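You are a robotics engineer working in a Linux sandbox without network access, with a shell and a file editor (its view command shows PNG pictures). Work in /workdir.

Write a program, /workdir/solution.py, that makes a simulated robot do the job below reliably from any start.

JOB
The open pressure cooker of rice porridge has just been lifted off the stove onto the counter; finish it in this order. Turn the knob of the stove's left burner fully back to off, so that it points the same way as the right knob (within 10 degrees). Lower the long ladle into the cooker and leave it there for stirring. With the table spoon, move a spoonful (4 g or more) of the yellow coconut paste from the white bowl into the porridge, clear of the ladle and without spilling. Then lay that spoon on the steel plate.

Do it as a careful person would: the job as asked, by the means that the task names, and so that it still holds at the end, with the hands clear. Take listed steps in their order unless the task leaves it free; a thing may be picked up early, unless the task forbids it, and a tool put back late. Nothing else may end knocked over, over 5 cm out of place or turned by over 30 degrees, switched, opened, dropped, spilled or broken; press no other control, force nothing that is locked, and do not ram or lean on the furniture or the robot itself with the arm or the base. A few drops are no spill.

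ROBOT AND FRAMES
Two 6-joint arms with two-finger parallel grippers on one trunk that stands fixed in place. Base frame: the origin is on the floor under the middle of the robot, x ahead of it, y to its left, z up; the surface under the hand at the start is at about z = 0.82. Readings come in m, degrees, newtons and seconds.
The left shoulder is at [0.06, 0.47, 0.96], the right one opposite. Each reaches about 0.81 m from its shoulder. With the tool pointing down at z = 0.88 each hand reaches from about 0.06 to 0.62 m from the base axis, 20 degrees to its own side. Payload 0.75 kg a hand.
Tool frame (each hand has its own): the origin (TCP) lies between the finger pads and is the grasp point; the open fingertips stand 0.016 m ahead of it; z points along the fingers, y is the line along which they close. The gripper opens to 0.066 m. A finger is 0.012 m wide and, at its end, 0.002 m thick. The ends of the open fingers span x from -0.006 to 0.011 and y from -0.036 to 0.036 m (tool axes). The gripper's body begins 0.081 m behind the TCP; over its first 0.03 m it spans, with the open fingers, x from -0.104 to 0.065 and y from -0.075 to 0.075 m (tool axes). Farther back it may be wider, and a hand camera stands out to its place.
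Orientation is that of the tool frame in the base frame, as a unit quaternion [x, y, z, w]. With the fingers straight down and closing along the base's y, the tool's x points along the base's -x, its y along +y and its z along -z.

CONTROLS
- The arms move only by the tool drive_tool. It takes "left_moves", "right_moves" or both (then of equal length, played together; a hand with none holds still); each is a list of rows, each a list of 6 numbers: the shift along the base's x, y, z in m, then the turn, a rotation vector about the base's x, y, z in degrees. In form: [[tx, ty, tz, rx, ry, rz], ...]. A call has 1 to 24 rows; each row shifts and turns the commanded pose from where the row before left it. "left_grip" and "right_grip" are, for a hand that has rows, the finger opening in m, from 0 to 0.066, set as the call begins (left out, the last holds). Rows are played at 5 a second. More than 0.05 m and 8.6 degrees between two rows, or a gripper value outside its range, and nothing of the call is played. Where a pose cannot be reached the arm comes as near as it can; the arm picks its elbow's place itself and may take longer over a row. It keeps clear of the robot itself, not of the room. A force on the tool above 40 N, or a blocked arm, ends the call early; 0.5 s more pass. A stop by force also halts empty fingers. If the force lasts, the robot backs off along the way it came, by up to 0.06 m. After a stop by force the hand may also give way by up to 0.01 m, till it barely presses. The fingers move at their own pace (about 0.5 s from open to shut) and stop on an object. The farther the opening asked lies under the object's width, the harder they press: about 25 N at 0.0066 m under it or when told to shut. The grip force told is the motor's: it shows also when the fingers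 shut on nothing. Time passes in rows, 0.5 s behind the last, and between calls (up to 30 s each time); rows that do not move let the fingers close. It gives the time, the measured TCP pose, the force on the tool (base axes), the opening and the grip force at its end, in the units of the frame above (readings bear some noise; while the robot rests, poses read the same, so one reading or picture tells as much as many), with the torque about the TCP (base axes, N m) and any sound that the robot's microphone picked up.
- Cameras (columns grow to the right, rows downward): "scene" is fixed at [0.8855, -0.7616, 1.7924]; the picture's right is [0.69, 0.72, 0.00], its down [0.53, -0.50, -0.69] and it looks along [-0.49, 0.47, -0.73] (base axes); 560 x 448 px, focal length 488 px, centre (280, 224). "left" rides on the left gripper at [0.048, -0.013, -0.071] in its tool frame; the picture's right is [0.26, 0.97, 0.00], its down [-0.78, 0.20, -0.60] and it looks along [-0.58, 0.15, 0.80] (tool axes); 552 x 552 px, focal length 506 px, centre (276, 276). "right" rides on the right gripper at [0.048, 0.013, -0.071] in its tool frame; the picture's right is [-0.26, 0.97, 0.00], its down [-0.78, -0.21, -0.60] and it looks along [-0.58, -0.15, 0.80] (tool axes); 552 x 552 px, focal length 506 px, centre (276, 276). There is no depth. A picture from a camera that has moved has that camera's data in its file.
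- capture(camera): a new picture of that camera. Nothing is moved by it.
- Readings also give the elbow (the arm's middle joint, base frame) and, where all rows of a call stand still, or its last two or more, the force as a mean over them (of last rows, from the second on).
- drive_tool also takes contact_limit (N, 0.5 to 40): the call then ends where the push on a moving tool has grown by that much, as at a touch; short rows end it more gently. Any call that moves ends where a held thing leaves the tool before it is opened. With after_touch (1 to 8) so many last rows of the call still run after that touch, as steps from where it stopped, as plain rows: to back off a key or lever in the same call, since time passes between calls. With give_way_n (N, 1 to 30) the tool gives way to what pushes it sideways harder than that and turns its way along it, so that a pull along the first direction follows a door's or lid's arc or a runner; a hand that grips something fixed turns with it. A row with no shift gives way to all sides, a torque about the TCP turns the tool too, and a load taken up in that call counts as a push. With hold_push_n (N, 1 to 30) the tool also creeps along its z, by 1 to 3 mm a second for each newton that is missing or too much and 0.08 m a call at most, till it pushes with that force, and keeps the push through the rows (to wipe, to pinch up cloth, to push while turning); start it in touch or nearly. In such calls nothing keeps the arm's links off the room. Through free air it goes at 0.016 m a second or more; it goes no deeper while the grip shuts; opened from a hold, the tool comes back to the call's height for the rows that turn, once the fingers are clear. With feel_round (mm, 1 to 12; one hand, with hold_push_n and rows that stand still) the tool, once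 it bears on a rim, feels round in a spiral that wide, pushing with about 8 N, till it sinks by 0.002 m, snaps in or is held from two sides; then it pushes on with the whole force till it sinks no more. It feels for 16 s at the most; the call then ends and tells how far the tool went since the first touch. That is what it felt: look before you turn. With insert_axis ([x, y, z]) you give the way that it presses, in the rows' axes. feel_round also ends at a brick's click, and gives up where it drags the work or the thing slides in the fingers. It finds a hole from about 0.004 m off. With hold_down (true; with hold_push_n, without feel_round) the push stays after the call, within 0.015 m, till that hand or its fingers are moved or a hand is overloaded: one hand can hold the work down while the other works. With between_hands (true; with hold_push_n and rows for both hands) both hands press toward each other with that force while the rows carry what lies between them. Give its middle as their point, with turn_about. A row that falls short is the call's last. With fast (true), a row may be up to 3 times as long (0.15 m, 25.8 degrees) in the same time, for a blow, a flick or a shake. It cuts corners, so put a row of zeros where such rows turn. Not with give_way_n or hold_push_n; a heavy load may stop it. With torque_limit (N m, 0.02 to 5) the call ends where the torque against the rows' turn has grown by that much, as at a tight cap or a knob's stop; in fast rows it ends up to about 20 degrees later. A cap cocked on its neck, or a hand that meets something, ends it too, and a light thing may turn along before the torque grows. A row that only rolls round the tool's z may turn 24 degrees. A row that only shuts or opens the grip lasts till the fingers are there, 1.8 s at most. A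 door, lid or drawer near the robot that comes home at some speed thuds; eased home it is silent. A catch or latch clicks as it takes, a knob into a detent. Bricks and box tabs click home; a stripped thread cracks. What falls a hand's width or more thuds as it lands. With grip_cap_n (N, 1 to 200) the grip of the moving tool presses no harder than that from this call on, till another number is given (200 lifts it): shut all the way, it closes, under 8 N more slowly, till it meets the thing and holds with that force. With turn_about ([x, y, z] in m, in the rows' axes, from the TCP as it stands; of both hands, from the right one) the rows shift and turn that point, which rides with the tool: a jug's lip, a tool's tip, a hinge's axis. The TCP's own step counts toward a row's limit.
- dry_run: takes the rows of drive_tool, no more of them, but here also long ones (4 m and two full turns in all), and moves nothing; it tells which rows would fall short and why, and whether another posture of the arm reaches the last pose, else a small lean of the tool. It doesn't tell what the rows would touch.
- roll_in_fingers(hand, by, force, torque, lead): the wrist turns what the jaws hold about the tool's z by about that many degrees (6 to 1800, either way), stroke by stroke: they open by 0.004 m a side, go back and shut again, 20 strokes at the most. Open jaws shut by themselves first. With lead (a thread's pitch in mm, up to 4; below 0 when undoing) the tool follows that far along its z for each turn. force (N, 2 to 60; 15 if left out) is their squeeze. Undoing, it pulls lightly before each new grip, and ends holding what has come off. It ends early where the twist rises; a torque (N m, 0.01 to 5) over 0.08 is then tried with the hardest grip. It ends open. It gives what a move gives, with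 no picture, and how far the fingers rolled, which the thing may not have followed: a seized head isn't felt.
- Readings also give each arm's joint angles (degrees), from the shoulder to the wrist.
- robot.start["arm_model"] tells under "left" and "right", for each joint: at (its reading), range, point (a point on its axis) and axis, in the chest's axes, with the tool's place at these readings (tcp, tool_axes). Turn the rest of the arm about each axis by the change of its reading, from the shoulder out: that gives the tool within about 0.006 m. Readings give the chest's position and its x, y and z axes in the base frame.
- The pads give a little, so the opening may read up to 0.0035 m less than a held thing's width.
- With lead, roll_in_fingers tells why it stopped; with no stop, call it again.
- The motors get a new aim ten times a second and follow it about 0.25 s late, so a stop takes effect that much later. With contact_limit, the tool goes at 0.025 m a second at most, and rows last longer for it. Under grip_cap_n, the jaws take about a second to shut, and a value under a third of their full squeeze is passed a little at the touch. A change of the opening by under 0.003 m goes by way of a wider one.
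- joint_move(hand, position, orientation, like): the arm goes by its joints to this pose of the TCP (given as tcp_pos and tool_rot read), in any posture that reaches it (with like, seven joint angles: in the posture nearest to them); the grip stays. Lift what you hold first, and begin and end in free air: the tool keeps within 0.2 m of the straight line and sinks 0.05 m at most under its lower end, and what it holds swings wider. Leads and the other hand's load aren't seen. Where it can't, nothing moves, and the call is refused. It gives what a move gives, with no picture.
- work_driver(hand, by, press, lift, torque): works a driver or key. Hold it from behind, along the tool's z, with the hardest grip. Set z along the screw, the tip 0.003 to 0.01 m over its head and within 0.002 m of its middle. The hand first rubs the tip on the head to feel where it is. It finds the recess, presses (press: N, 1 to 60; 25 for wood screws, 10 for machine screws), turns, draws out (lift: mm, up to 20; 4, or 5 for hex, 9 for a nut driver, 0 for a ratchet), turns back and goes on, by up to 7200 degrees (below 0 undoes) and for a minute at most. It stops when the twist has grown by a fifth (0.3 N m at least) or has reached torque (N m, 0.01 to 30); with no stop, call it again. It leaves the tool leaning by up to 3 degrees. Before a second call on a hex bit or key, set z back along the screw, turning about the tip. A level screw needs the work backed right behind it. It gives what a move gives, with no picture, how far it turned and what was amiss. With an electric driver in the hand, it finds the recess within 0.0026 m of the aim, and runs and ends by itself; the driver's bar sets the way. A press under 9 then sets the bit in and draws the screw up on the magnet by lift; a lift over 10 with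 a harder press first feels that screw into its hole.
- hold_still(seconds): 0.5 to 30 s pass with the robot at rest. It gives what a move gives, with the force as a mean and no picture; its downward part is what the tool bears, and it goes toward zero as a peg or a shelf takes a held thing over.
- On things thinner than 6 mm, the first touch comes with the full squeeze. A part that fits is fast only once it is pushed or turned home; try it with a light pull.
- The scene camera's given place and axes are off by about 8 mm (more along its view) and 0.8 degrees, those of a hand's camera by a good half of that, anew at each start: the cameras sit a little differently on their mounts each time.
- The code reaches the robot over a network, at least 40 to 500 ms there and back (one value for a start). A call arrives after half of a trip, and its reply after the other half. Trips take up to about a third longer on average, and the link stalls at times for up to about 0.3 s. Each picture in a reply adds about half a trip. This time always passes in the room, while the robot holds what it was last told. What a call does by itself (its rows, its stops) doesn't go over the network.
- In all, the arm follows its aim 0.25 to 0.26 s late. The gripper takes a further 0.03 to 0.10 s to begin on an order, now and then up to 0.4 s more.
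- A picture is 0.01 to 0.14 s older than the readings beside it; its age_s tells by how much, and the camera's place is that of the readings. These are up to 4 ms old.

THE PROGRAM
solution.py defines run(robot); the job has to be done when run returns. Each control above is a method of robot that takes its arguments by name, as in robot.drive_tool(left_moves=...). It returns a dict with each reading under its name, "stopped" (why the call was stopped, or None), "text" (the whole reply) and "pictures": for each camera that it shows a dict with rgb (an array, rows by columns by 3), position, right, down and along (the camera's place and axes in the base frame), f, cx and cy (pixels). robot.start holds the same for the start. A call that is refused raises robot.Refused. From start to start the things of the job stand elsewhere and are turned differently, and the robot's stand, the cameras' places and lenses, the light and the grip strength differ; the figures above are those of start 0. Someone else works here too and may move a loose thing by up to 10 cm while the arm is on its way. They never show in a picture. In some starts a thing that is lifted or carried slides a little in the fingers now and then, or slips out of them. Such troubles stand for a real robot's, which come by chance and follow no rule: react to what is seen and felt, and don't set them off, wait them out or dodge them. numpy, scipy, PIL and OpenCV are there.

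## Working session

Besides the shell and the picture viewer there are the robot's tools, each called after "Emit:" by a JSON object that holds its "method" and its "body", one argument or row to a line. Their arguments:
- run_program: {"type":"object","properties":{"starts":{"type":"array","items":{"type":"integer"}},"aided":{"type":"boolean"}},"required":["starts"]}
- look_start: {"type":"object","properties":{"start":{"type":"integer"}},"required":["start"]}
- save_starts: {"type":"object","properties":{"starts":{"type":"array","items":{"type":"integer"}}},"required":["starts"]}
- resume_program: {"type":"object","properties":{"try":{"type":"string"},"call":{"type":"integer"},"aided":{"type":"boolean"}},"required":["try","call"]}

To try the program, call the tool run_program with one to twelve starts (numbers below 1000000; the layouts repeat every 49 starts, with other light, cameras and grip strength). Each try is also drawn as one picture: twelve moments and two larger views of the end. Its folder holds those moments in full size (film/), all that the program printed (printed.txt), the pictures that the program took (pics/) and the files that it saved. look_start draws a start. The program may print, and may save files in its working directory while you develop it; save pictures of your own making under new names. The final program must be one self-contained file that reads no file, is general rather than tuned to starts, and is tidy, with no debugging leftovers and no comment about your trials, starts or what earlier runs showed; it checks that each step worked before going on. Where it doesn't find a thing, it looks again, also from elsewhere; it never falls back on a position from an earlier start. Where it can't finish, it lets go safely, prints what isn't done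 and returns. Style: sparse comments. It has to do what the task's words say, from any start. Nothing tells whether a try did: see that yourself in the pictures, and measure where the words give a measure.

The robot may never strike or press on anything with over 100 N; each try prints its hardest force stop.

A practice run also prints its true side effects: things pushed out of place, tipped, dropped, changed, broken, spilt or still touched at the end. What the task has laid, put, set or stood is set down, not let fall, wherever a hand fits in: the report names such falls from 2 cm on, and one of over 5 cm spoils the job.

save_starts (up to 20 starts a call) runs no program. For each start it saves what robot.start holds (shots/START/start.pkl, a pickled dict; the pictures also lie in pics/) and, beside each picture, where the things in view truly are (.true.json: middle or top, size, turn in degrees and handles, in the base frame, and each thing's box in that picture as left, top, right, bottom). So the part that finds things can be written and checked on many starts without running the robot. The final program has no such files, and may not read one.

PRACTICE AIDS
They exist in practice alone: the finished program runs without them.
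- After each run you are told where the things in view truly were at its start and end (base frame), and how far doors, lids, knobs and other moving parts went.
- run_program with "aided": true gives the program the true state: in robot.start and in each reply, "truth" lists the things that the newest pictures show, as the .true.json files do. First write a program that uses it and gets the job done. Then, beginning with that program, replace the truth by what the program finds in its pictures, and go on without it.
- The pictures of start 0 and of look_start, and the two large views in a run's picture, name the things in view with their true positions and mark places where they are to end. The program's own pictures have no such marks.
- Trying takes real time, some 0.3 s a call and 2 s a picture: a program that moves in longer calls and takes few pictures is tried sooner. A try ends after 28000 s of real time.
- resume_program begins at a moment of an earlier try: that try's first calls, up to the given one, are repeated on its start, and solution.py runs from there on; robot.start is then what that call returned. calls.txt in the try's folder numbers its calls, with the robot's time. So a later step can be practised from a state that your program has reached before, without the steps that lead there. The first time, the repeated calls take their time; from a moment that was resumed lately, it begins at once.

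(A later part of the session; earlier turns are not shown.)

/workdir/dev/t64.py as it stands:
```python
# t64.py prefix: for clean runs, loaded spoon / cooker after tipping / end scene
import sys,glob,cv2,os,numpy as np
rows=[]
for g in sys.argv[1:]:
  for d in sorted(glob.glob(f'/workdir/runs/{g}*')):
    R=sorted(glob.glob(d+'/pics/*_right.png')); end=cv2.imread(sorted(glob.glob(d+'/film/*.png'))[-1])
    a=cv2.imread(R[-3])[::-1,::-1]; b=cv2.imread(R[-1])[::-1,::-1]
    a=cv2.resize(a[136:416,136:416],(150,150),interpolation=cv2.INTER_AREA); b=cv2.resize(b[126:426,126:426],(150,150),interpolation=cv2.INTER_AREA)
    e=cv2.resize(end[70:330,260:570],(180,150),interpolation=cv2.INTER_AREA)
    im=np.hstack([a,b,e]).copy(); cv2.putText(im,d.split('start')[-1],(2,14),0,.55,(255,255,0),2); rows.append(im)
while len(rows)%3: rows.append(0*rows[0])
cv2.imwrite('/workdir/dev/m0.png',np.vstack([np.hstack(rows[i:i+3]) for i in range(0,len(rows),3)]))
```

```bash
cd /workdir; python dev/t64.py 077; cmp solution.py runs/077_start15329/solution.py && echo same; cat runs/077_start*/printed.txt; ls runs/077_start15329/pics | grep png | tr '\n' ' '; grep -n "open(\|pickle\|truth\|^import\|^from" solution.py
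```

```text
same
000_left.png 000_right.png 000_scene.png 002_left.png 005_left.png 007_left.png 011_left.png 014_scene.png 016_right.png 018_right.png 021_right.png 025_right.png 033_scene.png 034_right.png 043_left.png 045_left.png 046_scene.png 048_left.png 049_scene.png 051_left.png 054_left.png 057_left.png 061_left.png 068_scene.png 069_left.png 077_left.png 079_right.png 082_scene.png 083_left.png 089_left.png 092_right.png 094_scene.png 095_left.png 101_left.png 104_right.png 106_right.png 108_scene.png 109_left.png 115_right.png 117_scene.png 118_left.png 125_left.png 127_right.png 130_scene.png 131_left.png 137_left.png 139_right.png 141_right.png 143_scene.png 144_left.png 150_right.png 152_scene.png 153_left.png 160_left.png 2:import itertools
4:import cv2
5:import numpy as np
6:from scipy.ndimage import map_coordinates
7:from scipy.optimize import least_squares
8:from scipy.spatial.transform import Rotation
```

View /workdir/dev/m0.png

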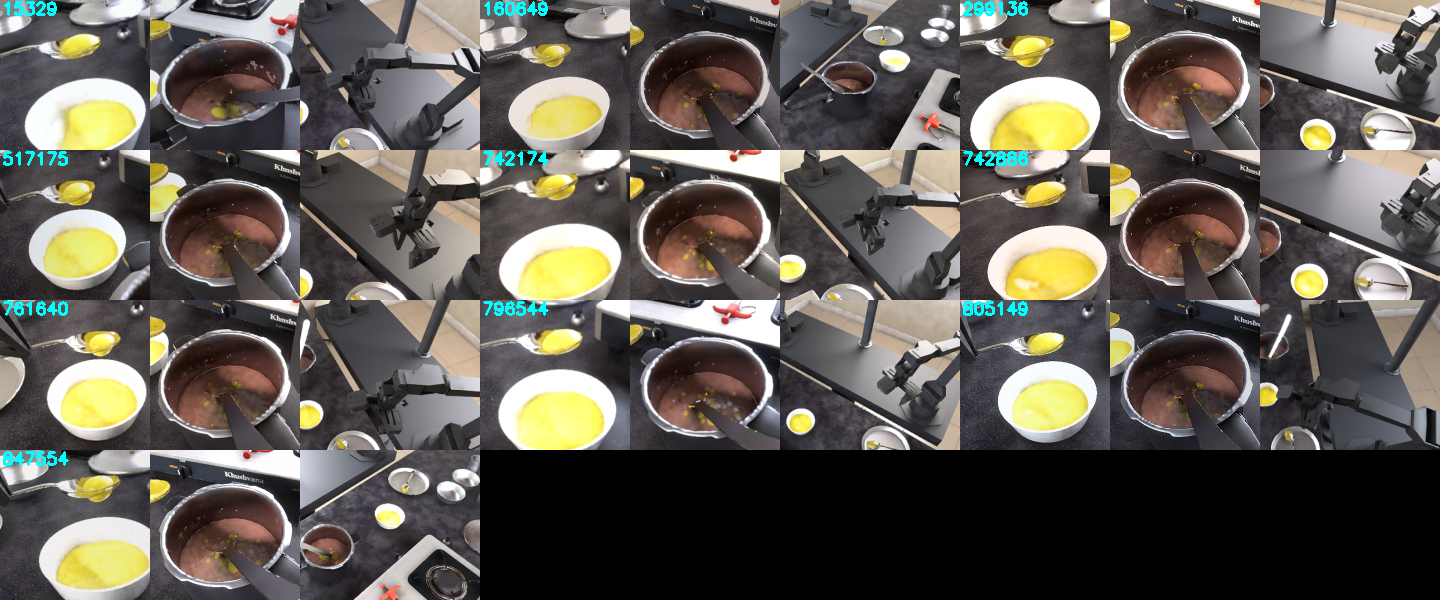

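View /workdir/runs/077_start15329/film.png

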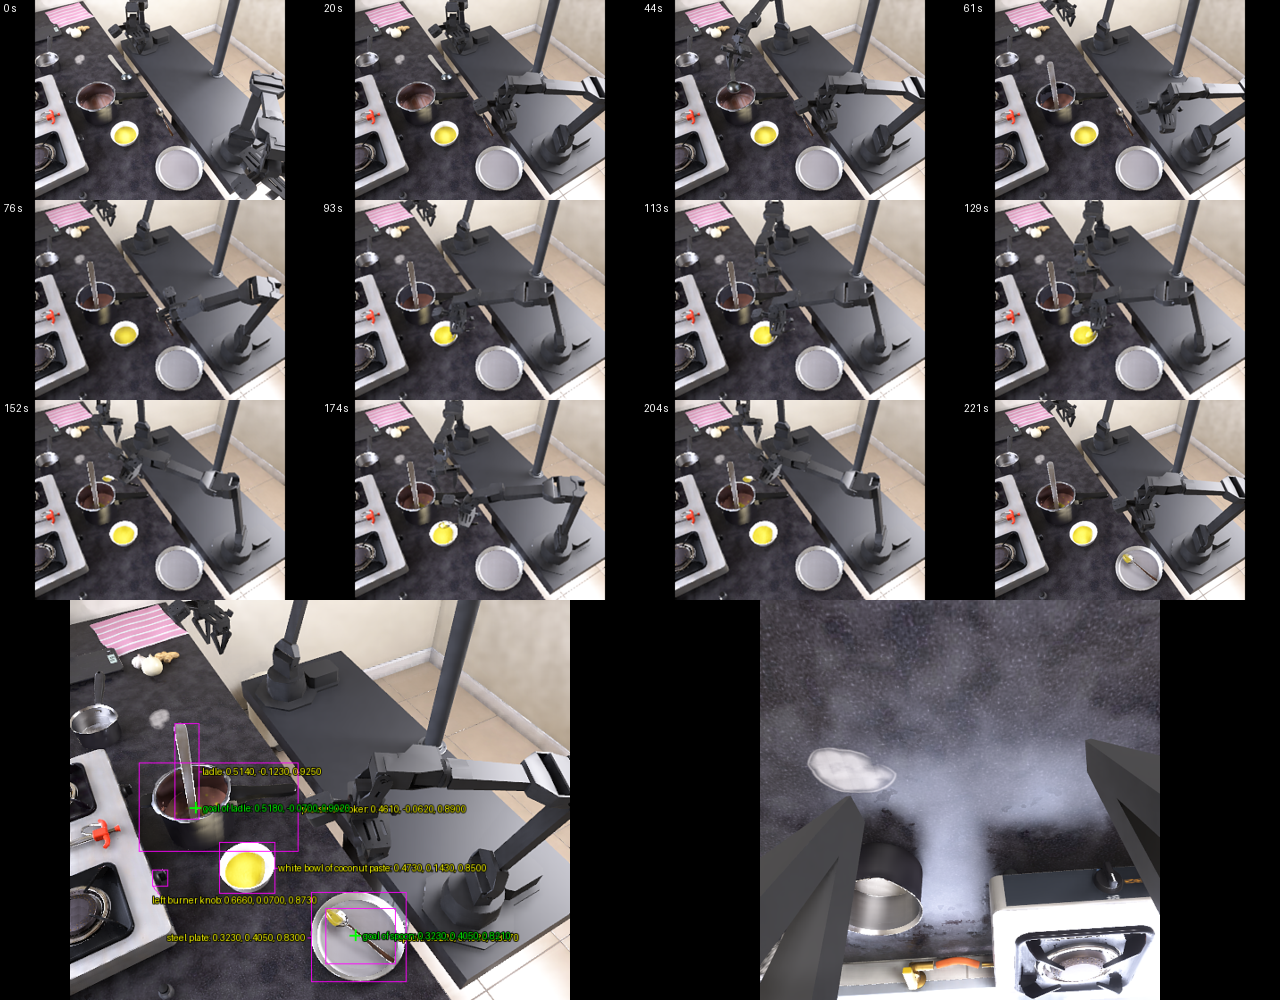

